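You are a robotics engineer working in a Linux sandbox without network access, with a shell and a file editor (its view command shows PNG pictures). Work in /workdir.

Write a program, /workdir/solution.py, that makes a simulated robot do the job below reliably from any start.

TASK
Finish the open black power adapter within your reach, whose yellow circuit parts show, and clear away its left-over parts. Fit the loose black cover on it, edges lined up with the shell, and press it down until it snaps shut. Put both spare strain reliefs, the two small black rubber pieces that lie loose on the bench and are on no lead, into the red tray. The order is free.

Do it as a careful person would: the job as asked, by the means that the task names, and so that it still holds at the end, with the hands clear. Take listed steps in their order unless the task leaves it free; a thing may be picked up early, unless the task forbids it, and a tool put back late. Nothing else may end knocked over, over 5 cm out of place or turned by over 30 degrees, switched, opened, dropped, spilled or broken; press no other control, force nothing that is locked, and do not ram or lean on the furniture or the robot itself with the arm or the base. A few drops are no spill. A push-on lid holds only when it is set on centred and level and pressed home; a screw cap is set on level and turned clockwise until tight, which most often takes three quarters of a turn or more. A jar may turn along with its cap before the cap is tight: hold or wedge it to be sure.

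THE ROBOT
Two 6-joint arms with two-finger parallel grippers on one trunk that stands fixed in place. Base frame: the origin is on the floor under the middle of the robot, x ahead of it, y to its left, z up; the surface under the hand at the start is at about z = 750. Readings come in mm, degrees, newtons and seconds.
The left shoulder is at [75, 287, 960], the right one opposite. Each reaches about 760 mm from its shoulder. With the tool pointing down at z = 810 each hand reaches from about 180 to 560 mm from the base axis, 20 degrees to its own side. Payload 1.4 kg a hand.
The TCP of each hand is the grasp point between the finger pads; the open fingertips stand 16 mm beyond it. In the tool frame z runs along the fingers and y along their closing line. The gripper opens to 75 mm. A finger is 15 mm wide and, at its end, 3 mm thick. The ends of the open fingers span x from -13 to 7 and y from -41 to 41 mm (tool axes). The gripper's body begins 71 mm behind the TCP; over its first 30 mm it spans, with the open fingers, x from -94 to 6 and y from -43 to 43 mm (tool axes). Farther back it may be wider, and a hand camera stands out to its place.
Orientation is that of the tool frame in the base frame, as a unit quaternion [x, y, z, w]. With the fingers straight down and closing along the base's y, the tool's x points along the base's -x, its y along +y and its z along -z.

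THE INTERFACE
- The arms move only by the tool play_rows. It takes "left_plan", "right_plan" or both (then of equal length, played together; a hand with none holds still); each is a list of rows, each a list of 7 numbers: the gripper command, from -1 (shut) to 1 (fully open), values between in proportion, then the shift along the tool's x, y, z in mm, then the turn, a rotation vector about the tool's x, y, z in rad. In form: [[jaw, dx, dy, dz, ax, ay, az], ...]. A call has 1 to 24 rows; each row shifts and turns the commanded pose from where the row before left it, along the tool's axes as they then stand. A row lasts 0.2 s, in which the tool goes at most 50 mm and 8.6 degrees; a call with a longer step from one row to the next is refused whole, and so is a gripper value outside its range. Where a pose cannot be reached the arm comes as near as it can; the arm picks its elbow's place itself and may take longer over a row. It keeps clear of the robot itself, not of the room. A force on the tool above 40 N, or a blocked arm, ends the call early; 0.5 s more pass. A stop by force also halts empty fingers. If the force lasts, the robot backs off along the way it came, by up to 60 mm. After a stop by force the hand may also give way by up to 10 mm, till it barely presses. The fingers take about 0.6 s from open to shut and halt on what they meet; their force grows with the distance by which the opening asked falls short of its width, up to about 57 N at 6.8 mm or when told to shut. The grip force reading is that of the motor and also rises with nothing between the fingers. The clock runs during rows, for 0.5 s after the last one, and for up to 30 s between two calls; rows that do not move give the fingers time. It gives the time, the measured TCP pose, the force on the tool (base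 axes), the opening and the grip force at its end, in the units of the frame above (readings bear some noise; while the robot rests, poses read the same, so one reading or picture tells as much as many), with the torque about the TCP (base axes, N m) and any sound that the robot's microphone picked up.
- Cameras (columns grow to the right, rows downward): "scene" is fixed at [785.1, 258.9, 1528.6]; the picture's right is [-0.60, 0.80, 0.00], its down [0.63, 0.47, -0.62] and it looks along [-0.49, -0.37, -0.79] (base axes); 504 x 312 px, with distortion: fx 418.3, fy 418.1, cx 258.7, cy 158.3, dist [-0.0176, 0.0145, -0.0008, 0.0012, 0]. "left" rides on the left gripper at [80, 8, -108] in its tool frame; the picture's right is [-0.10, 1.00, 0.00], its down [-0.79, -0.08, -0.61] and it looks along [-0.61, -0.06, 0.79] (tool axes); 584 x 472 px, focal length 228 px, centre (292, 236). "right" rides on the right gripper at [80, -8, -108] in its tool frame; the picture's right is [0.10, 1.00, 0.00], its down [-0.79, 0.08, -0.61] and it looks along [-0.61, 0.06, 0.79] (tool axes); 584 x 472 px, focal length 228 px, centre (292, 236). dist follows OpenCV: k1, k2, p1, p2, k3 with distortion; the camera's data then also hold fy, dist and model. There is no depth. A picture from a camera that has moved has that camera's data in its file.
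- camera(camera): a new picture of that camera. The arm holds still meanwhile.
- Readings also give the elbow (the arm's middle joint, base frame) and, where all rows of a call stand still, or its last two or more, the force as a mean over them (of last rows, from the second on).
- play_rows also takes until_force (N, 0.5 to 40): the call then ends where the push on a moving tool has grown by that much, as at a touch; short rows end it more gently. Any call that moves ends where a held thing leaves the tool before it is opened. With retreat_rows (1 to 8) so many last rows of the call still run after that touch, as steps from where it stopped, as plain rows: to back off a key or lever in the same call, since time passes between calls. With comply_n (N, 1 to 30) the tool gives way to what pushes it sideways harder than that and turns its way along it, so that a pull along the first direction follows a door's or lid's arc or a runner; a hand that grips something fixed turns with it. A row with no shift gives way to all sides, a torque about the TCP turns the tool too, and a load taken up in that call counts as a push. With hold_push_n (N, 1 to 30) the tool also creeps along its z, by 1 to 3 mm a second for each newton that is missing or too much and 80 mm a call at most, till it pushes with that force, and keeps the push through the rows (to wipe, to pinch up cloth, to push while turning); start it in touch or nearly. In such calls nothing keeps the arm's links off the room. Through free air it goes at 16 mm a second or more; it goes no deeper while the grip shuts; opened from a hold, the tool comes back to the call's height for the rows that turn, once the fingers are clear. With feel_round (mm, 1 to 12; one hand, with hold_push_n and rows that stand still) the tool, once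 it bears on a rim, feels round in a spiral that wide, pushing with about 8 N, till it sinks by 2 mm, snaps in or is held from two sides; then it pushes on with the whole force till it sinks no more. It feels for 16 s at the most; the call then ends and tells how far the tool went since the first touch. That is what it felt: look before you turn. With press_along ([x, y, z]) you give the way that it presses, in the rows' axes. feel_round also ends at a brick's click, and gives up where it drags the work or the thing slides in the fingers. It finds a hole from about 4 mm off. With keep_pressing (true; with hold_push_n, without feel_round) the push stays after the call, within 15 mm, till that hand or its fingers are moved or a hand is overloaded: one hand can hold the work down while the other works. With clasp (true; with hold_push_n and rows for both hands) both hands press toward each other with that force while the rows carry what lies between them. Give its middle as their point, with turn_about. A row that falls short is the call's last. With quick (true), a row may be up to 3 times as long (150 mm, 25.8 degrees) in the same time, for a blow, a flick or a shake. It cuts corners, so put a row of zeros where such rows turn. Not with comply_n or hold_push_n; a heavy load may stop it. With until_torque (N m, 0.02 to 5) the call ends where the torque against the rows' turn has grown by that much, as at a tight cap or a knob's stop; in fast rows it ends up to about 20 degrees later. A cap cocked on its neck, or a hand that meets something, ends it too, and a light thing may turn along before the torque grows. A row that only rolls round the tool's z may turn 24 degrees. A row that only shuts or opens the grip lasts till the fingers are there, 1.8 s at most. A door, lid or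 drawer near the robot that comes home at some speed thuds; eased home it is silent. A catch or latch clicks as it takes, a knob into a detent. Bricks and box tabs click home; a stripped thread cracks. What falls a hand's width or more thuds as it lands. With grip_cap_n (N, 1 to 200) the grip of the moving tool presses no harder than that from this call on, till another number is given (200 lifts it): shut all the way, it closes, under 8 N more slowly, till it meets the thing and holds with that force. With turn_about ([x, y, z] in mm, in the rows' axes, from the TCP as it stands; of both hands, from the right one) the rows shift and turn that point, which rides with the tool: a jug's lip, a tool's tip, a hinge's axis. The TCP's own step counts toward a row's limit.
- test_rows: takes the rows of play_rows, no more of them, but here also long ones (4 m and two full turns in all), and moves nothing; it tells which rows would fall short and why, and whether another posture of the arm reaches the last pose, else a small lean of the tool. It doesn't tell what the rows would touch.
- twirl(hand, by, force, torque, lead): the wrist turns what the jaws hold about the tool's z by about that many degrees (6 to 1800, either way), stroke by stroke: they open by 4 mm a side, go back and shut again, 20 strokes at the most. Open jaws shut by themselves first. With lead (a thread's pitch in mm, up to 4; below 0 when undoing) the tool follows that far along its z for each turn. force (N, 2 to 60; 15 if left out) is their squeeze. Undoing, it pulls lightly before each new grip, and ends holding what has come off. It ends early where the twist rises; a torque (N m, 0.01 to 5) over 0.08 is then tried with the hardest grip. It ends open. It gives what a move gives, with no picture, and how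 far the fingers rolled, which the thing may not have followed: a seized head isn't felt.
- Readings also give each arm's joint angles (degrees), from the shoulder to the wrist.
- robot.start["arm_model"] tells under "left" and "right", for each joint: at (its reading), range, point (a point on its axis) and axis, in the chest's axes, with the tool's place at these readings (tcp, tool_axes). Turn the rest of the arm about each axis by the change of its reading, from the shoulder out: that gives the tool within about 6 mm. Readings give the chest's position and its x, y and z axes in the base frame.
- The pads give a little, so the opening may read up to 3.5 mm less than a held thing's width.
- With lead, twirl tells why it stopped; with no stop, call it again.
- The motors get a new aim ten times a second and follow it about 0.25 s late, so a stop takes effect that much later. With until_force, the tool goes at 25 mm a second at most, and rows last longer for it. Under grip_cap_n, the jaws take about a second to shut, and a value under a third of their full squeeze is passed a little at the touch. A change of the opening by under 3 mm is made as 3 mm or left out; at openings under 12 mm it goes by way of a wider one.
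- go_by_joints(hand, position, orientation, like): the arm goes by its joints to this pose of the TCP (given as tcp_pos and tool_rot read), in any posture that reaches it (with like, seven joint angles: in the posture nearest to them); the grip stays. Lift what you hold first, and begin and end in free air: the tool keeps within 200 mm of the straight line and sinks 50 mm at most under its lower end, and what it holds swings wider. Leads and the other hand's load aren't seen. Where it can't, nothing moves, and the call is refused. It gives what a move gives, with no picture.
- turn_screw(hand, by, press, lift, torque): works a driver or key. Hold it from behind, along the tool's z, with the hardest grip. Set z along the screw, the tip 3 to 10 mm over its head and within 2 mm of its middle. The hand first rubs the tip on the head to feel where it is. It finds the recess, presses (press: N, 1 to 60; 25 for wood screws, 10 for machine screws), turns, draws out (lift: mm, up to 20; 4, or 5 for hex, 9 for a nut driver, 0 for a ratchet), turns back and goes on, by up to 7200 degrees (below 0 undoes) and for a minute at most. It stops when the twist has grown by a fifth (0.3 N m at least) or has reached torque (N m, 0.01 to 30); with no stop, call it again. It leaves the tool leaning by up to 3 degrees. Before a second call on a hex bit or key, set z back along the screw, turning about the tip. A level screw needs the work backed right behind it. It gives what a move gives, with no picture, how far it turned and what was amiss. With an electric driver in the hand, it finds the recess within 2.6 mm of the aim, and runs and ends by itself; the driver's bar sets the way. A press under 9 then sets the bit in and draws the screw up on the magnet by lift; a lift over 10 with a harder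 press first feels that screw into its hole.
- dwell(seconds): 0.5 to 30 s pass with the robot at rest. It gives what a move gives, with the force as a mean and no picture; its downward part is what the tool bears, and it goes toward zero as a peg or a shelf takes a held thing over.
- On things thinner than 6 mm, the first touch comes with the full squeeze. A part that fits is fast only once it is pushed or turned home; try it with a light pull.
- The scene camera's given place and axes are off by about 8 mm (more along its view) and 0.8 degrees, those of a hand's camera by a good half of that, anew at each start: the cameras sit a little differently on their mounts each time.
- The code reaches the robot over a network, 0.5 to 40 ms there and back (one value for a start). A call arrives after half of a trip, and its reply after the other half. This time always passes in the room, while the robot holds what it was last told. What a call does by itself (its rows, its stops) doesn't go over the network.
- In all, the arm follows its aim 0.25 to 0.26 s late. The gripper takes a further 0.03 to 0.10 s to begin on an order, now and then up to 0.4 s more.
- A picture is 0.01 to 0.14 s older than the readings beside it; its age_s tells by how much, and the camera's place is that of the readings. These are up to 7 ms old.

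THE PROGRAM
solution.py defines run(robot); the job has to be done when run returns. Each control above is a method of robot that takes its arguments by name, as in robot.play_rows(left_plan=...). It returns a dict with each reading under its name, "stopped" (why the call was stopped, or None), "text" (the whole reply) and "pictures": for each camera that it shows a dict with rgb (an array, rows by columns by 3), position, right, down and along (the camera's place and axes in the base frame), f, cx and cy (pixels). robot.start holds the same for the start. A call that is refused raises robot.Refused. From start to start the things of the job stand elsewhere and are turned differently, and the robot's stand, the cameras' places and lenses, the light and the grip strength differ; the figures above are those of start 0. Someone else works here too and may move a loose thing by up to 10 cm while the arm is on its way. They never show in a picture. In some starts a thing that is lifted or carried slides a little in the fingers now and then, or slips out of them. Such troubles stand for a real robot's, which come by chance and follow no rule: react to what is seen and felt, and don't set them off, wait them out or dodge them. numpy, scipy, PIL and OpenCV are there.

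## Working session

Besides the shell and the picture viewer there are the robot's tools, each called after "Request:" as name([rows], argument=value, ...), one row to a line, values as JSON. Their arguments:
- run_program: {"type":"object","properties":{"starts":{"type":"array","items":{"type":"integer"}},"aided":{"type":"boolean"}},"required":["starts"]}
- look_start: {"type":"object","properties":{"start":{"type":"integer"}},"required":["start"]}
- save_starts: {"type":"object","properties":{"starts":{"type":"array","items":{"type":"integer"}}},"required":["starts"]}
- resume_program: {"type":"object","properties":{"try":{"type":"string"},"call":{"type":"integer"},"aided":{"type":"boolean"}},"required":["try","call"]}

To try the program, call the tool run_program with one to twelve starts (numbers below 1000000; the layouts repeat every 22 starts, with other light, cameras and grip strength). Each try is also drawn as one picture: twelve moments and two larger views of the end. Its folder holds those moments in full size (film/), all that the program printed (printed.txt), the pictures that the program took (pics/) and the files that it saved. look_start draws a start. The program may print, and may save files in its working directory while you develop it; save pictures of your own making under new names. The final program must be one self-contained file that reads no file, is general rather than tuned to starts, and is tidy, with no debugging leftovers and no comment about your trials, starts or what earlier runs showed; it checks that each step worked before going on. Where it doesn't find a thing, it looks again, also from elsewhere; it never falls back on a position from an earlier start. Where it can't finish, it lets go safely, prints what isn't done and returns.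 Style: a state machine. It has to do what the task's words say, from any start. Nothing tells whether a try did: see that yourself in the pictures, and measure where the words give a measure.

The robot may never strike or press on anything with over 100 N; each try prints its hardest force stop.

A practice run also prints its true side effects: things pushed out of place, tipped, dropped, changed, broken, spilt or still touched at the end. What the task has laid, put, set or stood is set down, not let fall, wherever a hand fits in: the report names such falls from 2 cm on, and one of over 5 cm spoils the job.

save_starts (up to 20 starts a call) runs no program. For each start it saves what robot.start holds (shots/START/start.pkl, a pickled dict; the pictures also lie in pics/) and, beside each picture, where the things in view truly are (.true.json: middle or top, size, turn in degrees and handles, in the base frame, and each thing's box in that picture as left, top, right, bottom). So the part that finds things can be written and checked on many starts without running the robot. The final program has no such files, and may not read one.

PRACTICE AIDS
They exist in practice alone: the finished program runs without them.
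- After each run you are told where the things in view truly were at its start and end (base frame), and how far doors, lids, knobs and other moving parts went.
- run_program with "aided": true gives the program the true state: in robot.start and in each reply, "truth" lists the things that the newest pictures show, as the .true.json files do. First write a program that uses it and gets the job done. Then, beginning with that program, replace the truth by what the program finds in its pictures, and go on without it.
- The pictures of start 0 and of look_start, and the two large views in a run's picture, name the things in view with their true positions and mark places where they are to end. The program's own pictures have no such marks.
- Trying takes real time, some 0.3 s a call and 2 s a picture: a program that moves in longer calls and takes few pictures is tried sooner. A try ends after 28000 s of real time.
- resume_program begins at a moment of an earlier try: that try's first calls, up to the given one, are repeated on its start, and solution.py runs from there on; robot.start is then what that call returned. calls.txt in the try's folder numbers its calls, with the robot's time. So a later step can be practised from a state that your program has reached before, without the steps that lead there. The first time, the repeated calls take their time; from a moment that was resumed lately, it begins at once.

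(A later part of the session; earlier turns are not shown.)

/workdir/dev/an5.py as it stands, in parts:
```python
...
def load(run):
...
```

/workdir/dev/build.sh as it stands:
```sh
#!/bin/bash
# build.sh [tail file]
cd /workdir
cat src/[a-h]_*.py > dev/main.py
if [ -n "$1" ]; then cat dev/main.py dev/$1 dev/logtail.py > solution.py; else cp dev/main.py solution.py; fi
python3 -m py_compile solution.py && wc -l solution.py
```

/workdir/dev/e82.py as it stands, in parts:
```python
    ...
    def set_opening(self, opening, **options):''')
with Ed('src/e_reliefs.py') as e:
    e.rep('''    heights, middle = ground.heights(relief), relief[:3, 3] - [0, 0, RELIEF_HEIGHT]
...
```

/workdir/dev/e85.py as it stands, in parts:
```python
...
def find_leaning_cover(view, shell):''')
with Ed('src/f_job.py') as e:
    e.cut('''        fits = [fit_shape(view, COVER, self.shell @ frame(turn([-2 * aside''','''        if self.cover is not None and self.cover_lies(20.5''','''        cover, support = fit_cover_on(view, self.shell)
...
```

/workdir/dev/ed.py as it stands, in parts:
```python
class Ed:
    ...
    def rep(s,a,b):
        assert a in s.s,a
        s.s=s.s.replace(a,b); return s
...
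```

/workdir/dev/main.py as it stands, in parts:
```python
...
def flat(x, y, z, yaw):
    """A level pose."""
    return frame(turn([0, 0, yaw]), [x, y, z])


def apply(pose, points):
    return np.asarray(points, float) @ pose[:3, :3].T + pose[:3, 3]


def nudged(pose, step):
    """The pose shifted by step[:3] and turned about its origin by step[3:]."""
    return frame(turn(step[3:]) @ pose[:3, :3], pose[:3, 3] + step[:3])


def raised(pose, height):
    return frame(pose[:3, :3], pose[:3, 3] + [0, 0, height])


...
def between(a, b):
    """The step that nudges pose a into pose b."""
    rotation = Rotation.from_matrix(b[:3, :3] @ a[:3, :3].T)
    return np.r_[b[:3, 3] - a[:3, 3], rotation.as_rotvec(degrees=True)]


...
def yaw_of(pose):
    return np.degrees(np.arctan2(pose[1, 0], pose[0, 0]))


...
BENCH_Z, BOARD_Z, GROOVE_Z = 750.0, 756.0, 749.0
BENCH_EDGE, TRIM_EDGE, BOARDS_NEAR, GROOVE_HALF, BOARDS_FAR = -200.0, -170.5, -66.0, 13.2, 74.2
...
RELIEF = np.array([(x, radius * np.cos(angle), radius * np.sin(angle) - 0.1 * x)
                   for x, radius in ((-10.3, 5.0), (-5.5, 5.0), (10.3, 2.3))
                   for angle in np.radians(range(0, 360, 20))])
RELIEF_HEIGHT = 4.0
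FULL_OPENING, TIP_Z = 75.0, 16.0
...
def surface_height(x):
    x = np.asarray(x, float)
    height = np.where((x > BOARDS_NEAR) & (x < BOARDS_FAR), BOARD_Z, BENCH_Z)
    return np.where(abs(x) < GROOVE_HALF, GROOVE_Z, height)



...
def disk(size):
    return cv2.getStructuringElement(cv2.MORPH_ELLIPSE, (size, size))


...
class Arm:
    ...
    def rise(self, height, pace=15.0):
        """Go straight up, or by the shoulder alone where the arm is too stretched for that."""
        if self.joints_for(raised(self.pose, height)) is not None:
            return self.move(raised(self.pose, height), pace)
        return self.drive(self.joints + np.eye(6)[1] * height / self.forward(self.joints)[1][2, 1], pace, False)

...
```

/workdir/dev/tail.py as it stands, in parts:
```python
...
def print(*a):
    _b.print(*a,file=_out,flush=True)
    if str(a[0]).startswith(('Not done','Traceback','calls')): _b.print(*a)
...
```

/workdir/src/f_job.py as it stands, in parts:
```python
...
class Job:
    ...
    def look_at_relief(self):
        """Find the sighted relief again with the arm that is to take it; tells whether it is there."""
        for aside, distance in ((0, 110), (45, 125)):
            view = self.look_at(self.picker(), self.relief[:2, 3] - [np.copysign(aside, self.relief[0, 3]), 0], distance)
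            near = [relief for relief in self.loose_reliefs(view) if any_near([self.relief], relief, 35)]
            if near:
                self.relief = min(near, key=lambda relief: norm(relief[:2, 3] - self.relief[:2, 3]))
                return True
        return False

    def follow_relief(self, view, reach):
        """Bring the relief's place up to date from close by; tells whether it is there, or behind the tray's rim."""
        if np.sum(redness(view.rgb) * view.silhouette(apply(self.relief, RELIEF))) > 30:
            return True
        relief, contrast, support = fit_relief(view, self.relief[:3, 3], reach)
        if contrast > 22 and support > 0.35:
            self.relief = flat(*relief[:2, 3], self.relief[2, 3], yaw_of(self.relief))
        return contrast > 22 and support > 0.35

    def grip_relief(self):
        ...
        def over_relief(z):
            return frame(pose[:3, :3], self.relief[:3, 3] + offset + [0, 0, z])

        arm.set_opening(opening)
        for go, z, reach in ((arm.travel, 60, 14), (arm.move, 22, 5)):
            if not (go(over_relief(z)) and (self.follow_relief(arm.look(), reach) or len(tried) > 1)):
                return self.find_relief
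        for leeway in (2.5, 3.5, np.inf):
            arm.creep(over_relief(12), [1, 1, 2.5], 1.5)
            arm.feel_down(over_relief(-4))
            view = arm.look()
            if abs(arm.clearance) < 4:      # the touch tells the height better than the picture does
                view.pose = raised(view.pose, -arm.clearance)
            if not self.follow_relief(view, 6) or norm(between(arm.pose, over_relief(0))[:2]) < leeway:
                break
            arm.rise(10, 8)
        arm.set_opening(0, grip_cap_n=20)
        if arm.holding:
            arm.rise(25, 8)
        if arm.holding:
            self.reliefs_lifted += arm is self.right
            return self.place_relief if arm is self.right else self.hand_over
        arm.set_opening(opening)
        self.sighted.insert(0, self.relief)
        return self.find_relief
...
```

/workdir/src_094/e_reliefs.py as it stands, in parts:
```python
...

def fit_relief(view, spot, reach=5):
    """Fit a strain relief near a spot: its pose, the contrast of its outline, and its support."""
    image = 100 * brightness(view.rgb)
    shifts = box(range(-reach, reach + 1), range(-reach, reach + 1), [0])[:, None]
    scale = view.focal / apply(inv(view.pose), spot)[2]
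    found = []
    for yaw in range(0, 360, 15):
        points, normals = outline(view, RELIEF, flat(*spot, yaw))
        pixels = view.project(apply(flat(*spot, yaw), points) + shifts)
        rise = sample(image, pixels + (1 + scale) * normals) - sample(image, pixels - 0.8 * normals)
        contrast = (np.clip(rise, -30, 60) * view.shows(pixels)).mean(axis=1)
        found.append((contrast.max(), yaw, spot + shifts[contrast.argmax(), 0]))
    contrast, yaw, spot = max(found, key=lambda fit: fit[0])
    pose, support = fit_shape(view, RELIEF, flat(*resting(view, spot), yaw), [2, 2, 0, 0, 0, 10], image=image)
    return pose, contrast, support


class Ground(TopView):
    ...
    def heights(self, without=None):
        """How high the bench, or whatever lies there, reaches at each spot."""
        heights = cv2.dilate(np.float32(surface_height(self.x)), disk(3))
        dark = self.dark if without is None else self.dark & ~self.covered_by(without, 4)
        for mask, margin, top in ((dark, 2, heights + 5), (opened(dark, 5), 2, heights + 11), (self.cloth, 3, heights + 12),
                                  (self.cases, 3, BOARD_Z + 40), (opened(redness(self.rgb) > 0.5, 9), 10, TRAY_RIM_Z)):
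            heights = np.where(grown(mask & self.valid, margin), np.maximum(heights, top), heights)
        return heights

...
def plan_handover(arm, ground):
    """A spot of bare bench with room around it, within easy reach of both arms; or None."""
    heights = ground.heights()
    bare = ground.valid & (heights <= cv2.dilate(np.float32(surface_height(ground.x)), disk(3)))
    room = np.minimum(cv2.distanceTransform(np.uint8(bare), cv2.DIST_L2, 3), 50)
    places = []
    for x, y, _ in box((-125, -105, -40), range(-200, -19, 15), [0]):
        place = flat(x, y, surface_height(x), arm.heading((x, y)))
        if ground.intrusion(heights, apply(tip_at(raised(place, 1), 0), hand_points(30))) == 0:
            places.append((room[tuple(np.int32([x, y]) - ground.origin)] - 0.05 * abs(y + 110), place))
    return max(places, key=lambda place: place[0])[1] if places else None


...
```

```bash
cd /workdir; cat src/b_vision.py; cd dev; ./build.sh trace.py; cat tr.sh
```

```text
# ---------------------------------------------------------------- pictures

def sample(image, pixels):
    pixels = np.asarray(pixels, np.float32)
    grid = pixels.reshape(-1, pixels.shape[-2], 2)
    values = cv2.remap(image, grid[..., 0], grid[..., 1], cv2.INTER_LINEAR, borderMode=cv2.BORDER_REPLICATE)
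    return values.reshape(pixels.shape[:-1] + image.shape[2:])


def disk(size):
    return cv2.getStructuringElement(cv2.MORPH_ELLIPSE, (size, size))


def grown(mask, margin):
    return cv2.dilate(mask.astype(np.uint8), disk(2 * margin + 1)) > 0


def opened(mask, size):
    return cv2.morphologyEx(mask.astype(np.uint8), cv2.MORPH_OPEN, disk(size)) > 0


def closed(mask, size):
    return cv2.morphologyEx(mask.astype(np.uint8), cv2.MORPH_CLOSE, disk(size)) > 0


def ramp(value, low, high):
    return np.clip((value - low) / (high - low), 0, 1)


def woodiness(rgb):
    r, g, b = np.moveaxis(rgb, -1, 0) + 1
    hue = (g - b) / np.maximum(r - b, 1)
    return ramp((r - b) / (r + b), 0.06, 0.14) * ramp(hue, 0.2, 0.3) * ramp(hue, 0.95, 0.85) * ramp(r, 50, 70)


def redness(rgb):
    r, g, b = np.moveaxis(rgb, -1, 0)
    return ramp((r - np.maximum(1.3 * g, b)) / (r + 20), 0.15, 0.35)


def white_balance(picture):
    """The gains that undo a camera's colour cast: the commonest colour in a view of the room is grey."""
    colours = cv2.GaussianBlur(np.float32(picture["rgb"]), (0, 0), 1.5).reshape(-1, 3)
    colours = np.log(colours[(colours.min(axis=1) > 15) & (colours.max(axis=1) < 250)])
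    bins = np.arange(-1.215, 1.22, 0.03)
    counts = np.histogram2d(colours[:, 0] - colours[:, 1], colours[:, 2] - colours[:, 1], bins)[0]
    red, blue = bins[list(np.unravel_index(cv2.GaussianBlur(counts, (0, 0), 1).argmax(), counts.shape))] + 0.015
    return np.exp([-red, 0, 0.04 - blue])


class View:
    """A picture, the pose of its camera, and the pixels that the hand hides."""

    def __init__(self, picture, gains=1.0):
        self.rgb = np.float32(picture["rgb"] * gains)
        glaring = picture["rgb"][..., 2] > 252
        self.rgb[glaring] = self.rgb[glaring].max(axis=1, keepdims=True)
        self.regain(1)
        self.focal = picture["f"]
        self.centre = np.array([picture["cx"], picture["cy"]]) - 0.5
        axes = np.array([picture["right"], picture["down"], picture["along"]], float).T
        self.pose = frame(Rotation.from_matrix(axes).as_matrix(), picture["position"])
        self.hidden = np.zeros(self.rgb.shape[:2], np.uint8)
        self.near_tray = grown(opened(redness(self.rgb) > 0.5, 7), 7)
        self.placed = False

    def regain(self, gains):
        self.rgb = np.float32(self.rgb * gains)
        r, g, b = np.moveaxis(self.rgb, -1, 0)
        self.warmth = r - b
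        # Low on black things alone, also where they shine.
        self.lightness = 0.65 * (r + np.maximum(r - b, 0) + np.maximum(2 * g - r - b, 0))

    @property
    def middle(self):
        """The y along the bench about which the camera sees it."""
        eye, axis = self.pose[:3, 3], self.pose[:3, 2]
        return np.clip(eye[1] + axis[1] * (eye[2] - BOARD_Z) / max(-axis[2], 0.5), -150, 150)

    def balance(self):
        """Give the boards their usual colour."""
        spots = box((-55, -40, -25, 25, 45, 65), self.middle + np.arange(-300, 300, 10), [BOARD_Z])
        pixels = self.project(spots)
        colours = sample(self.rgb, pixels)[self.shows(pixels)]
        colours = colours[woodiness(colours) > 0.5]
        if len(colours) > 20:
            self.regain(BOARD_COLOUR / np.median(colours, axis=0))

    def project(self, points, pose=None):
        pose = self.pose if pose is None else pose
        local = (points - pose[:3, 3]) @ pose[:3, :3]
        return self.focal * local[..., :2] / np.maximum(local[..., 2:], 1.0) + self.centre

    def rays(self, pixels):
        return np.c_[(pixels - self.centre) / self.focal, np.ones(len(pixels))] @ self.pose[:3, :3].T

    def silhouette(self, points, margin=0):
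        """Mask of a convex thing, grown by margin pixels."""
        mask = np.zeros_like(self.hidden)
        pixels = np.clip(self.project(points), -5000, 5000)
        cv2.fillConvexPoly(mask, cv2.convexHull(np.round(pixels).astype(np.int32)), 1)
        return cv2.dilate(mask, disk(2 * margin + 1)) if margin else mask

    def shows(self, pixels, also_hidden=0):
        rows, columns = self.hidden.shape
        u, v = np.moveaxis(np.round(np.clip(pixels, -9, 9999)).astype(int), -1, 0)
        inside = (u > 2) & (u < columns - 3) & (v > 2) & (v < rows - 3)
        hidden = self.hidden | also_hidden
        return inside & (hidden[np.clip(v, 0, rows - 1), np.clip(u, 0, columns - 1)] == 0)

    def downward_pixels(self):
        """A thin grid of the free pixels that look down, and their rays."""
        rows, columns = self.hidden.shape
        pixels = np.mgrid[6:columns:7, 6:rows:6].reshape(2, -1).T
        rays = self.rays(pixels)
        keep = self.shows(pixels, self.near_tray) & (rays[:, 2] < -0.3 * norm(rays, axis=1))
        return pixels[keep], rays[keep]


class TopView:
    """A picture redrawn on a level plane, one pixel a mm; rows run along x."""

    def __init__(self, view, height, xs=(-220, 220), ys=(-400, 330)):
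        self.origin, self.height, self.eye = np.array([xs[0], ys[0]]), height, view.pose[:3, 3]
        self.x, self.y = np.mgrid[xs[0]:xs[1], ys[0]:ys[1]]
        points = np.dstack([self.x, self.y, np.full(self.x.shape, height)])
        self.pixels = view.project(points)
        self.distance = norm(points - self.eye, axis=2)
        self.valid = view.shows(self.pixels) & (self.eye[2] - height > 0.3 * self.distance)
        self.rgb = sample(view.rgb, self.pixels)

    def at_height(self, points, height):
        """Where the lines of sight through these points come to that height."""
        return self.eye + (points - self.eye) * (height - self.eye[2]) / (points[..., 2:] - self.eye[2])

    def behind(self, image, points):
        """The values of an image of this plane where these points show in it."""
        return sample(np.float32(image), (self.at_height(points, self.height)[..., :2] - self.origin)[..., ::-1])

    def blobs(self, mask):
        """The points (x, y) of each connected part of the mask, the largest first."""
        count, labels = cv2.connectedComponents((mask & self.valid).astype(np.uint8))
        cells = np.argwhere(labels)
        owner = labels[cells[:, 0], cells[:, 1]]
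        return sorted((cells[owner == k] + self.origin for k in range(1, count)), key=len, reverse=True)


# ----------------------------------------------------------- model fitting

GLOW = 0.2      # pixels by which a bright ground eats into a dark thing


def search(score, spread, rounds=10, count=250):
    """The step, of about that spread, with the highest score (cross-entropy method)."""
    random = np.random.default_rng(0)
    spread = np.asarray(spread, float)
    mean, shape = np.zeros(len(spread)), np.eye(len(spread))
    for _ in range(rounds):
        trials = random.multivariate_normal(mean, shape, count)
        best = trials[np.argsort(-score(trials * spread))[:count // 10]]
        shape = 0.7 * (best - mean).T @ (best - mean) / len(best) + 0.15 * shape
        mean = best.mean(axis=0)
    return mean * spread


def robust_fit(residuals, step, spread, scale):
    """Gauss-Newton on residuals in pixels, with a prior of that spread about zero."""
    free = np.flatnonzero(spread)
    prior = (1.5 / np.asarray(spread, float)[free]) ** 2
    step = np.array(step, float)
    for _ in range(4):
        error = residuals(step)
        slope = np.stack([residuals(step + 1e-3 * np.eye(len(step))[k]) - error for k in free], axis=1) / 1e-3
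        weighted = slope.T / (1 + (error / scale) ** 2) ** 2
        step[free] -= np.linalg.solve(weighted @ slope + np.diag(prior), weighted @ error + prior * step[free])
    return step


def steepest_rise(image, pixels, normals, reach):
    """Where the image rises most along each normal, and by how much."""
    if not len(pixels):
        return pixels, np.zeros(0)
    offsets = np.arange(-reach - 1.5, reach + 1.6, 0.5)
    lines = pixels[:, None] + offsets[:, None] * normals[:, None]
    across = (normals[:, ::-1] * [-1, 1])[:, None]
    profile = sum(sample(image, lines + k * across) for k in (-1, 0, 1)) / 3
    rise, offsets = profile[:, 4:] - profile[:, :-4], offsets[3:-3]
    peak = np.argmax(rise[:, 1:-1] * (1 - 0.3 * (offsets / reach) ** 2), axis=1)
    before, top, after = (rise[np.arange(len(peak)), peak + k] for k in range(3))
    shift = offsets[peak] + 0.5 * np.clip(0.5 * (before - after) / np.minimum(before - 2 * top + after, -1e-6), -1, 1)
    return pixels + shift[:, None] * normals, top


def outline(view, shape, pose, spacing=1.5):
    """Points of a convex shape that lie on its outline in the view, and the outward normals."""
    pixels = view.project(apply(pose, shape))
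    first = cv2.convexHull(pixels.astype(np.float32), returnPoints=False)[:, 0]
    second = np.roll(first, -1)
    sides = pixels[second] - pixels[first]
    ends = np.r_[0, np.cumsum(norm(sides, axis=1))]
    places = np.linspace(0, ends[-1], int(np.clip(ends[-1] / spacing, 3, 400)), endpoint=False)
    side = np.searchsorted(ends, places, "right") - 1
    length = np.diff(ends)[side, None]
    share = (places - ends[side])[:, None] / length
    normals = sides[side, ::-1] * [1, -1] / length
    normals *= np.sign(np.sum(normals * (pixels[first[side]] - pixels.mean(axis=0))))
    return shape[first[side]] * (1 - share) + shape[second[side]] * share, normals


def align_outline(view, image, points, normals, pose, spread):
    """Coarse: the pose near the given one at which the image is brighter just outside the outline."""
    soft = cv2.GaussianBlur(image, (0, 0), 1.2)
    arms = points @ pose[:3, :3].T

    def contrast(steps):
        pixels = view.project(arms @ turn(steps[:, 3:]).transpose(0, 2, 1) + pose[:3, 3] + steps[:, None, :3])
        rise = sample(soft, pixels + 2 * normals) - sample(soft, pixels - 2 * normals)
        return np.clip(rise, -30, 70).mean(axis=1)

    return nudged(pose, search(contrast, spread))


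def line_normals(view, points, along, toward):
    """The pixels of points on lines that run along one direction, and their normals toward another."""
    pixels = view.project(points)
    normals = (view.project(points + along) - pixels)[:, ::-1] * [-1, 1]
    normals /= norm(normals, axis=1)[:, None] + 1e-9
    return pixels, normals * np.sign(np.sum(normals * (view.project(points + toward) - pixels), axis=1))[:, None]


def fit_shape(view, shape, pose, spread, coarse=None, hidden=0, image=None):
    """Fit a dark convex thing by its outline; gives its pose and the share of its visible outline that lies on an edge."""
    image = view.lightness if image is None else image

    def visible_outline(at):
        points, normals = outline(view, shape, at)
        seen = view.shows(view.project(apply(at, points)), hidden)
        return points[seen], normals[seen]

    if len(visible_outline(pose)[0]) < 12:
        return pose, 0.0
    if coarse is not None:
        pose = align_outline(view, image, *visible_outline(pose), pose, coarse)
    step = np.zeros(6)
    for reach in (4, 2.5, 2):
        points, normals = visible_outline(nudged(pose, step))
        edges, rise = steepest_rise(image, view.project(apply(nudged(pose, step), points)), normals, reach)
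        clear = rise > 18
        if clear.sum() < 12:
            return pose, 0.0

        def residuals(trial):
            pixels = view.project(apply(nudged(pose, trial), points[clear]))
            return np.sum((pixels - edges[clear]) * normals[clear], axis=1) - GLOW

        step = robust_fit(residuals, step, spread, reach / 2.5)
    return nudged(pose, step), np.sum(abs(residuals(step)) < 1) / len(points)


# --------------------------------------------------------------- the bench

def wood_layout(x):
    """Weights for where the bench shows wood and where it does not."""
    return 1.0 * ((x > TRIM_EDGE) & (x < BOARDS_FAR)) - 2.5 * (abs(x) < GROOVE_HALF)


def bench_match(view, yaw):
    """How well the wood in a view fits a bench turned by yaw, and that bench's distance."""
    pixels, rays = view.downward_pixels()
    spots = view.pose[:2, 3] + rays[:, :2] * (BOARD_Z - view.pose[2, 3]) / rays[:, 2:]
    votes = (woodiness(view.rgb[pixels[:, 1], pixels[:, 0]]) - 0.4) * (norm(spots, axis=1) < 800)
    bins = np.arange(-800, 801, 4)
    profile = np.histogram(spots @ turn([0, 0, yaw])[:2, 0], bins, weights=votes)[0]
    match = np.correlate(profile, wood_layout(np.arange(-200, 201, 4)), "same")
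    return match.max(), bins[match.argmax()] + 2


def find_bench(scene, hand_views):
    """The bench frame in the base frame, roughly, from pictures placed in the base frame."""
    views = [scene] + hand_views
    yaw = max(range(-69, 70, 3), key=lambda angle: sum(bench_match(view, angle)[0] for view in views))
    yaw = max(yaw + np.arange(-7.0, 8), key=lambda angle: bench_match(scene, angle)[0] - 0.1 * abs(angle - yaw))
    distance = np.median([bench_match(view, yaw)[1] for view in views])
    return flat(distance / np.cos(np.radians(yaw)), 0, 0, yaw)


def align_bench(view, tool, mount, spread):
    """Coarse: the tool pose near the given one at which the wood lies where it should."""
    view.pose = tool @ mount
    pixels, rays = view.downward_pixels()
    votes = woodiness(view.rgb[pixels[:, 1], pixels[:, 0]]) - 0.4
    lever = view.pose[:3, 3] - tool[:3, 3]

    def agreement(steps):
        turns = turn(steps[:, 3:])
        eyes = tool[:3, 3] + steps[:, :3] + turns @ lever
        x = eyes[:, :1] + (BOARD_Z - 2 - eyes[:, 2:]) * (turns[:, 0] @ rays.T) / (turns[:, 2] @ rays.T)
        return wood_layout(x) @ votes - np.sum((steps / np.maximum(spread, 1e-9)) ** 2, axis=1)

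    return nudged(tool, search(agreement, spread, rounds=12))


def bench_edges(view, reach):
    """Edge points for the bench's lines: line numbers, model points, pixels, normals; and how many were tried."""
    along = view.middle + 120 * np.sinh(np.linspace(-2, 2, 160))
    lines = np.repeat(np.arange(len(BENCH_LINES)), len(along))
    x, z, side = BENCH_LINES[lines].T
    points = np.c_[x, np.tile(along, len(BENCH_LINES)), z]
    pixels, normals = line_normals(view, points, [0, 1, 0], side[:, None] * [1, 0, 0])
    seen = view.shows(pixels, view.near_tray) & (apply(inv(view.pose), points)[:, 2] > 20)
    # The boards' near edge is marked by their white face, which shows from the front alone.
    seen &= (x != BOARDS_NEAR) | (view.pose[0, 3] < BOARDS_NEAR - 30)
    edges, rise = steepest_rise(view.warmth, pixels[seen], normals[seen], reach)
    clear = rise > 12
    return lines[seen][clear], points[seen][clear], edges[clear], normals[seen][clear], seen.sum()


def fit_bench(view, tool, mount, spread):
    """Fit the tool pose to the bench's edges; gives it and the share of them that agree."""
    step = np.zeros(6)
    for reach in (7, 4, 2, 2):
        view.pose = nudged(tool, step) @ mount
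        lines, points, edges, normals, tried = bench_edges(view, reach)
        if len(lines) < 30:
            return tool, 0.0

        def residuals(trial):
            return np.sum((view.project(points, nudged(tool, trial) @ mount) - edges) * normals, axis=1)

        step = robust_fit(residuals, step, spread, reach / 2.5)
    agreeing = np.bincount(lines[abs(residuals(step)) < 0.8], minlength=len(BENCH_LINES))
    return nudged(tool, step), agreeing.sum() / tried if np.sum(agreeing >= 8) >= 3 else 0.0


def scene_view(picture, bench):
    """A picture of the fixed camera, placed by the bench's edges."""
    view = View(picture)
    lens = np.array([[picture["f"], 0, view.centre[0]], [0, picture["fy"], view.centre[1]], [0, 0, 1]])
    view = View({**picture, "rgb": cv2.undistort(picture["rgb"], lens, np.asarray(picture["dist"], float))},
                white_balance(picture))
    spread, fixed = np.array([14, 0, 4, 0.5, 0.5, 0.8]), np.eye(4)
    view.pose = fit_bench(view, align_bench(view, inv(bench) @ view.pose, fixed, spread), fixed, spread)[0]
    view.balance()
    return view


def fit_mount(views, mount, opening):
    """The camera's true pose on the hand, from the fingertips in pictures at that opening."""
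    view = views[0]
    # The fingers stay dark in all the pictures while what lies behind them changes.
    image = np.max([other.lightness for other in views], axis=0)
    kept, view.pose = view.pose, mount
    tips = [outline(view, fingertip(opening, side), np.eye(4), 1.0) for side in (1, -1)]
    points, normals = (np.vstack(part) for part in zip(*tips))
    points, normals = points[points[:, 2] > 4], normals[points[:, 2] > 4]
    spread = np.array([5, 5, 7, 0, 0, 0])
    step = between(np.eye(4), align_outline(view, image, points, normals, np.eye(4), spread))
    for reach in (3, 2):
        edges, rise = steepest_rise(image, view.project(points + step[:3]), normals, reach)

        def residuals(trial):
            return np.sum((view.project(points + trial[:3]) - edges) * normals, axis=1) * (rise > 25)

        step = robust_fit(residuals, step, spread, reach / 2.5)
    good = (abs(residuals(step)) < 1) & (rise > 25)
    view.pose = kept
    support = min(good[points[:, 1] > 0].mean(), good[points[:, 1] < 0].mean())
    return frame(mount[:3, :3], mount[:3, 3] - step[:3]), support


1947 solution.py
#!/bin/bash
# short trace
cut -c1-${W:-150} /workdir/runs/$1/trace.txt | awk '/below True/{l=$0; n++; next} /^  no (shell|cover)/{m++; next} {if(l!=""){print l " (" n ")"; l=""; n=0} if(m){print "  (" m " misses)"; m=0} print}' | grep -v "^  shell (\|^  mount" | head -${2:-70}
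```

```bash
cd /workdir; ls runs | tail -5; cat dev/logtail.py; grep -h -o "[^.]*would meet[^.]*\." -r runs/09[45]_*/calls.txt | sort | uniq -c | head; head -c 600 runs/095_start276/calls.txt
```

```text
094_start274
094_start275
095_start265
095_start276
096_start265


# ---- development only
import pickle as _pickle, traceback as _tb
np.set_printoptions(precision=1, suppress=True, linewidth=200)
class _Logged:
    def __init__(self, robot):
        self._robot, self.start, self.Refused, self.log = robot, robot.start, robot.Refused, [("start", {}, robot.start)]
    def __getattr__(self, name):
        def call(**kw):
            reply = getattr(self._robot, name)(**kw)
            self.log.append((name, kw, reply))
            extra = [l for l in reply["text"].split("\n") if not l.startswith(("left_", "right_", "chest", "clock", "left joints", "right joints", "taken", "went by", "stops so far"))]
            if extra: print("   #%d %s:" % (len(self.log) - 1, name), " | ".join(extra)[:300])
            return reply
        return call
_run = run
def run(robot):
    logged = _Logged(robot)
    try:
        _run(logged)
    except Exception:
        print(_tb.format_exc())
    finally:
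        _pickle.dump(logged.log, open("log.pkl", "wb"))
1 4.8 s play_rows
2 5.5 s go_by_joints
3 7.0 s play_rows
4 7.8 s go_by_joints
5 8.9 s play_rows
6 13.6 s play_rows
7 13.7 s camera
8 15.3 s play_rows
9 15.4 s camera
10 18.0 s play_rows
11 18.0 s camera
12 19.5 s play_rows
13 21.0 s play_rows
14 21.9 s play_rows
15 21.9 s camera
16 23.0 s play_rows
17 23.1 s camera
18 24.7 s play_rows
19 25.4 s play_rows
20 26.1 s play_rows
21 26.9 s play_rows
22 27.6 s play_rows
23 28.3 s play_rows
24 29.0 s play_rows
25 29.8 s play_rows
26 30.5 s play_rows
27 30.5 s camera
28 32.1 s play_rows
29 33.1 s play_rows
30 33.1 s camera
31 34.6 s play_rows
32 35.3 s
```

```bash
cd /workdir; grep -h "would meet" runs/09[45]_*/trace.txt | cut -c1-330 | head -8; grep -c "would meet" runs/09[45]_*/trace.txt
```

```text
   #624 play_rows: right hand out of reach, approached as far as the arm can: row 14 (row 14: the arm would meet the robot's body; short by 8.0 mm and 2.0 degrees)
   #679 play_rows: right hand out of reach, approached as far as the arm can: row 14 (row 14: the arm would meet the robot's body; short by 8.0 mm and 2.0 degrees)
runs/094_start264/trace.txt:0
runs/094_start265/trace.txt:0
runs/094_start266/trace.txt:0
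runs/094_start267/trace.txt:0
runs/094_start268/trace.txt:0
runs/094_start269/trace.txt:0
runs/094_start270/trace.txt:0
runs/094_start271/trace.txt:0
runs/094_start272/trace.txt:0
runs/094_start273/trace.txt:0
runs/094_start274/trace.txt:0
runs/094_start275/trace.txt:0
runs/095_start265/trace.txt:0
runs/095_start276/trace.txt:2
```

```bash
cd /workdir; cat > dev/t101.py <<'E'
import pickle,sys,numpy as np
log=pickle.load(open('/workdir/runs/095_start276/log.pkl','rb'))
for i in (622,623,624,625,626,678,679,680):
    n,k,r=log[i]; print(i,n,list(k)[:1],len(k.get('right_plan',[])),r['right_joint angles'],r['right_tcp_pos'],r['right_elbow'])
E
python3 dev/t101.py
```

```text
622 play_rows ['right_plan'] 9 [66.2, 13.7, 0.0, 106.6, 56.9, 89.8, -2.3] [179.0, -33.4, 902.6] [93.1, -224.9, 1216.9]Traceback (most recent call last):
  File "/workdir/dev/t101.py", line 4, in <module>
    n,k,r=log[i]; print(i,n,list(k)[:1],len(k.get('right_plan',[])),r['right_joint angles'],r['right_tcp_pos'],r['right_elbow'])
                                                                    ~^^^^^^^^^^^^^^^^^^^^^^
KeyError: 'right_joint angles'
```

```bash
cd /workdir; sed -i "s/r\['right_joint angles'\],r\['right_tcp_pos'\],r\['right_elbow'\]/r.get('right_joint angles'),r.get('right_tcp_pos')/" dev/t101.py; python3 dev/t101.py
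```

```text
622 play_rows ['right_plan'] 9 [66.2, 13.7, 0.0, 106.6, 56.9, 89.8, -2.3] [179.0, -33.4, 902.6]
623 camera ['camera'] 0 None None
624 play_rows ['right_plan'] 14 [18.1, -14.2, 0.0, 134.7, 59.1, 87.4, -3.3] [205.4, -247.4, 902.5]
625 go_by_joints ['hand'] 0 [18.0, -14.1, 0.0, 134.8, 59.1, 87.5, -3.3] [204.9, -247.8, 902.1]
626 play_rows ['right_plan'] 8 [7.8, 16.1, 0.0, 105.1, 59.7, 87.2, -2.6] [343.0, -254.9, 898.4]
678 camera ['camera'] 0 None None
679 play_rows ['right_plan'] 14 [17.8, -13.9, 0.0, 134.9, 58.5, 87.1, -3.3] [206.0, -247.0, 900.6]
680 go_by_joints ['hand'] 0 [17.8, -13.8, 0.0, 134.9, 58.5, 87.2, -3.3] [206.0, -247.1, 900.5]
```

```bash
cd /workdir/dev; cat > e86.py <<'E'
from ed import Ed
with Ed('src/e_reliefs.py') as e:
    e.rep('''    return pose, contrast, support

''','''    return within_groove(pose), contrast, support

''')
    e.rep('''def fit_relief(view''','''def within_groove(relief):
    """A relief that lies in the groove cannot reach into its walls."""
    if relief[2, 3] > GROOVE_Z + RELIEF_HEIGHT + 0.5:
        return relief
    xs = apply(relief, RELIEF)[:, 0]
    return nudged(relief, np.r_[max(-GROOVE_HALF - xs.min(), 0) - max(xs.max() - GROOVE_HALF, 0), np.zeros(5)])


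def fit_relief(view''')
    e.rep('''        heights = cv2.dilate(np.float32(surface_height(self.x)), disk(3))
        dark''','''        heights = np.float32(surface_height(self.x))
        heights = np.maximum(cv2.dilate(heights, disk(3)), cv2.dilate(heights, disk(7)) - 5)      # mind the steps
        dark''')
    e.rep('''    bare = ground.valid & (heights <= cv2.dilate(np.float32(surface_height(ground.x)), disk(3)))''',
          '''    bare = ground.valid & (heights <= cv2.dilate(np.float32(surface_height(ground.x)), disk(7)))''')
with Ed('src/f_job.py') as e:
    e.rep('''            if abs(arm.clearance) < 4:      # the touch tells the height better than the picture does
                view.pose = raised(view.pose, -arm.clearance)
            if not self.follow_relief(view, 6) or norm(between(arm.pose, over_relief(0))[:2]) < leeway:
                break
            arm.rise(10, 8)
''','''            down = abs(arm.clearance) < 4
            if down:      # the touch tells the height better than the picture does
                view.pose = raised(view.pose, -arm.clearance)
            seen = self.follow_relief(view, 6)
            if leeway > 5 or down and not (seen and norm(between(arm.pose, over_relief(0))[:2]) > leeway):
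                break
            if not down and abs(self.relief[0, 3]) < GROOVE_HALF:      # a finger has come down on the groove's edge
                offset[0] -= np.copysign(1.2, apply(arm.pose, [0.7, 0, TIP_Z])[0])
            arm.rise(10, 8)
''')
E
python3 e86.py; ./build.sh trace.py; cat ed.py | head -20; grep -n "resting\|fit_relief" ../src/*.py
```

```text
1960 solution.py
class Ed:
    def __init__(s,p): s.p='/workdir/'+p; s.s=open(s.p).read()
    def rep(s,a,b):
        assert a in s.s,a
        s.s=s.s.replace(a,b); return s
    def cut(s,a,b,new):
        i=s.s.index(a); j=s.s.index(b,i) if b else len(s.s); s.s=s.s[:i]+new+s.s[j:]; return s
    def __enter__(s): return s
    def __exit__(s,t,*a):
        if t is None: open(s.p,'w').write(s.s)
../src/e_reliefs.py:9:def resting(view, point):
../src/e_reliefs.py:25:def fit_relief(view, spot, reach=5):
../src/e_reliefs.py:38:    pose, support = fit_shape(view, RELIEF, flat(*resting(view, spot), yaw), [2, 2, 0, 0, 0, 10], image=image)
../src/e_reliefs.py:72:        return [resting(self.view, np.r_[cell + self.origin, self.height]) for cell in np.argwhere(peaks)]
../src/e_reliefs.py:98:        fits = [fit_relief(self.view, spot) for spot in self.specks()]
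../src/f_job.py:514:        relief, contrast, support = fit_relief(view, self.relief[:3, 3], reach)
```

```bash
cd /workdir/dev; cat > e86.py <<'E'
from ed import Ed
with Ed('src/e_reliefs.py') as e:
    e.rep('return within_groove(pose), contrast, support','return pose, contrast, support')
with Ed('src/f_job.py') as e:
    e.rep('''                self.relief = min(near, key=lambda relief: norm(relief[:2, 3] - self.relief[:2, 3]))
''','''                self.relief = within_groove(min(near, key=lambda relief: norm(relief[:2, 3] - self.relief[:2, 3])))
''')
    e.rep('''            self.relief = flat(*relief[:2, 3], self.relief[2, 3], yaw_of(self.relief))
''','''            self.relief = within_groove(flat(*relief[:2, 3], self.relief[2, 3], yaw_of(self.relief)))
''')
E
python3 e86.py; ./build.sh trace.py; free -m
```

```text
1960 solution.py
               total        used        free      shared  buff/cache   available
Mem:            3984         304        3416          13         494        3680
Swap:              0           0           0
```

Request:
run_program(starts=[287,298], aided=true)

```text
start 287: the program ran to its end; ended at 310 s after 287 calls; force stops 0; side effects: none; picture: runs/097_start287/film.png
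truly, at the start (base frame, mm): closed power adapter middle [524.0, -22.0, 772.0], turned -133.0 degrees; spare strain relief middle [417.0, -7.0, 754.0], turned -98.0 degrees; red reject tray middle [634.0, -153.0, 775.0], turned 42.0 degrees; spare strain relief middle [453.0, -84.0, 760.0], turned 22.0 degrees; white rag middle [256.0, -166.0, 762.0], its own corners [[341.0, -146.0, 760.0], [287.0, -172.0, 753.0], [226.0, -262.0, 758.0], [174.0, -76.0, 742.0]], 49% lying open; output lead middle [455.0, 63.0, 756.0]; strain relief middle [471.0, 6.0, 773.0], turned -133.0 degrees; coiled lead middle [506.0, 144.0, 755.0], turned 47.0 degrees; plug lead middle [531.0, 190.0, 752.0]; adapter cover middle [594.0, 42.0, 765.0], turned -135.0 degrees; barrel plug middle [583.0, 224.0, 755.0], turned -135.0 degrees; white rag middle [401.0, -399.0, 764.0], its own corners [[482.0, -363.0, 755.0], [422.0, -388.0, 751.0], [301.0, -458.0, 753.0], [400.0, -278.0, 751.0]], 40% lying open
truly, at the end (base frame, mm): closed power adapter middle [525.0, -23.0, 772.0], turned -133.0 degrees; spare strain relief middle [617.0, -172.0, 758.0], turned -76.0 degrees; red reject tray middle [638.0, -153.0, 775.0], turned 42.0 degrees; spare strain relief middle [591.0, -164.0, 758.0], turned -76.0 degrees; white rag middle [256.0, -166.0, 762.0], its own corners [[341.0, -146.0, 760.0], [287.0, -172.0, 753.0], [226.0, -262.0, 758.0], [174.0, -76.0, 742.0]], 49% lying open; white rag middle [401.0, -399.0, 764.0], its own corners [[482.0, -363.0, 755.0], [422.0, -388.0, 751.0], [301.0, -458.0, 753.0], [400.0, -278.0, 751.0]], 40% lying open; strain relief middle [472.0, 5.0, 773.0], turned -133.0 degrees; adapter cover middle [525.0, -23.0, 784.0], turned -133.0 degrees; output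 lead middle [455.0, 63.0, 756.0]
truly, parts that move: desk fan speed dial turns from 0 (shut) to 120 (open) degrees: 0 at the start, 0 to 0 on the way, 0 at the end; desk fan vanes turns from 0 (shut) to 180 (open) degrees: -0 at the start, -0 to -0 on the way, -0 at the end
calls 288 pictures 37

start 298: the program ran to its end; ended at 385 s after 373 calls; force stops 0; side effects: none; picture: runs/097_start298/film.png
truly, at the start (base frame, mm): closed power adapter middle [453.0, 49.0, 772.0], turned -133.0 degrees; spare strain relief middle [396.0, -25.0, 753.0], turned -25.0 degrees; red reject tray middle [557.0, -112.0, 775.0], turned -128.0 degrees; spare strain relief middle [366.0, 14.0, 760.0], turned 119.0 degrees; white rag middle [185.0, -96.0, 762.0], its own corners [[270.0, -76.0, 760.0], [216.0, -102.0, 753.0], [156.0, -191.0, 758.0], [103.0, -5.0, 742.0]], 49% lying open; strain relief middle [400.0, 77.0, 773.0], turned -133.0 degrees; output lead middle [384.0, 134.0, 756.0]; coiled lead middle [436.0, 215.0, 755.0], turned 47.0 degrees; plug lead middle [460.0, 261.0, 752.0]; adapter cover middle [523.0, 113.0, 765.0], turned -135.0 degrees; white rag middle [330.0, -329.0, 764.0], its own corners [[411.0, -293.0, 755.0], [351.0, -317.0, 751.0], [230.0, -387.0, 753.0], [329.0, -207.0, 751.0]], 40% lying open; barrel plug middle [512.0, 295.0, 755.0], turned -135.0 degrees
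truly, at the end (base frame, mm): closed power adapter middle [454.0, 50.0, 772.0], turned -133.0 degrees; spare strain relief middle [512.0, -140.0, 758.0], turned 41.0 degrees; red reject tray middle [559.0, -115.0, 775.0], turned -128.0 degrees; spare strain relief middle [551.0, -137.0, 758.0], turned 114.0 degrees; white rag middle [330.0, -329.0, 764.0], its own corners [[411.0, -293.0, 755.0], [351.0, -317.0, 751.0], [230.0, -387.0, 753.0], [329.0, -207.0, 751.0]], 40% lying open; white rag middle [185.0, -96.0, 762.0], its own corners [[270.0, -76.0, 760.0], [216.0, -102.0, 753.0], [156.0, -191.0, 758.0], [103.0, -5.0, 742.0]], 49% lying open; desk fan middle [413.0, 684.0, 879.0], turned 130.0 degrees; plug lead middle [460.0, 261.0, 752.0]; coiled lead middle [436.0, 215.0, 755.0], turned 47.0 degrees; barrel plug middle [512.0, 295.0, 755.0], turned -135.0 degrees; adapter cover middle [454.0, 50.0, 784.0], turned -133.0 degrees; strain relief middle [401.0, 77.0, 773.0], turned -132.0 degrees; output lead middle [384.0, 134.0, 756.0]; aluminium profile middle [672.0, -205.0, 770.0], turned -133.0 degrees; desk fan cord middle [224.0, 771.0, 727.0]
truly, parts that move: desk fan vanes turns from 0 (shut) to 180 (open) degrees: -0 at the start, -0 to -0 on the way, -0 at the end; desk fan speed dial turns from 0 (shut) to 120 (open) degrees: 0 at the start, 0 to 0 on the way, 0 at the end
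calls 374 pictures 46
```

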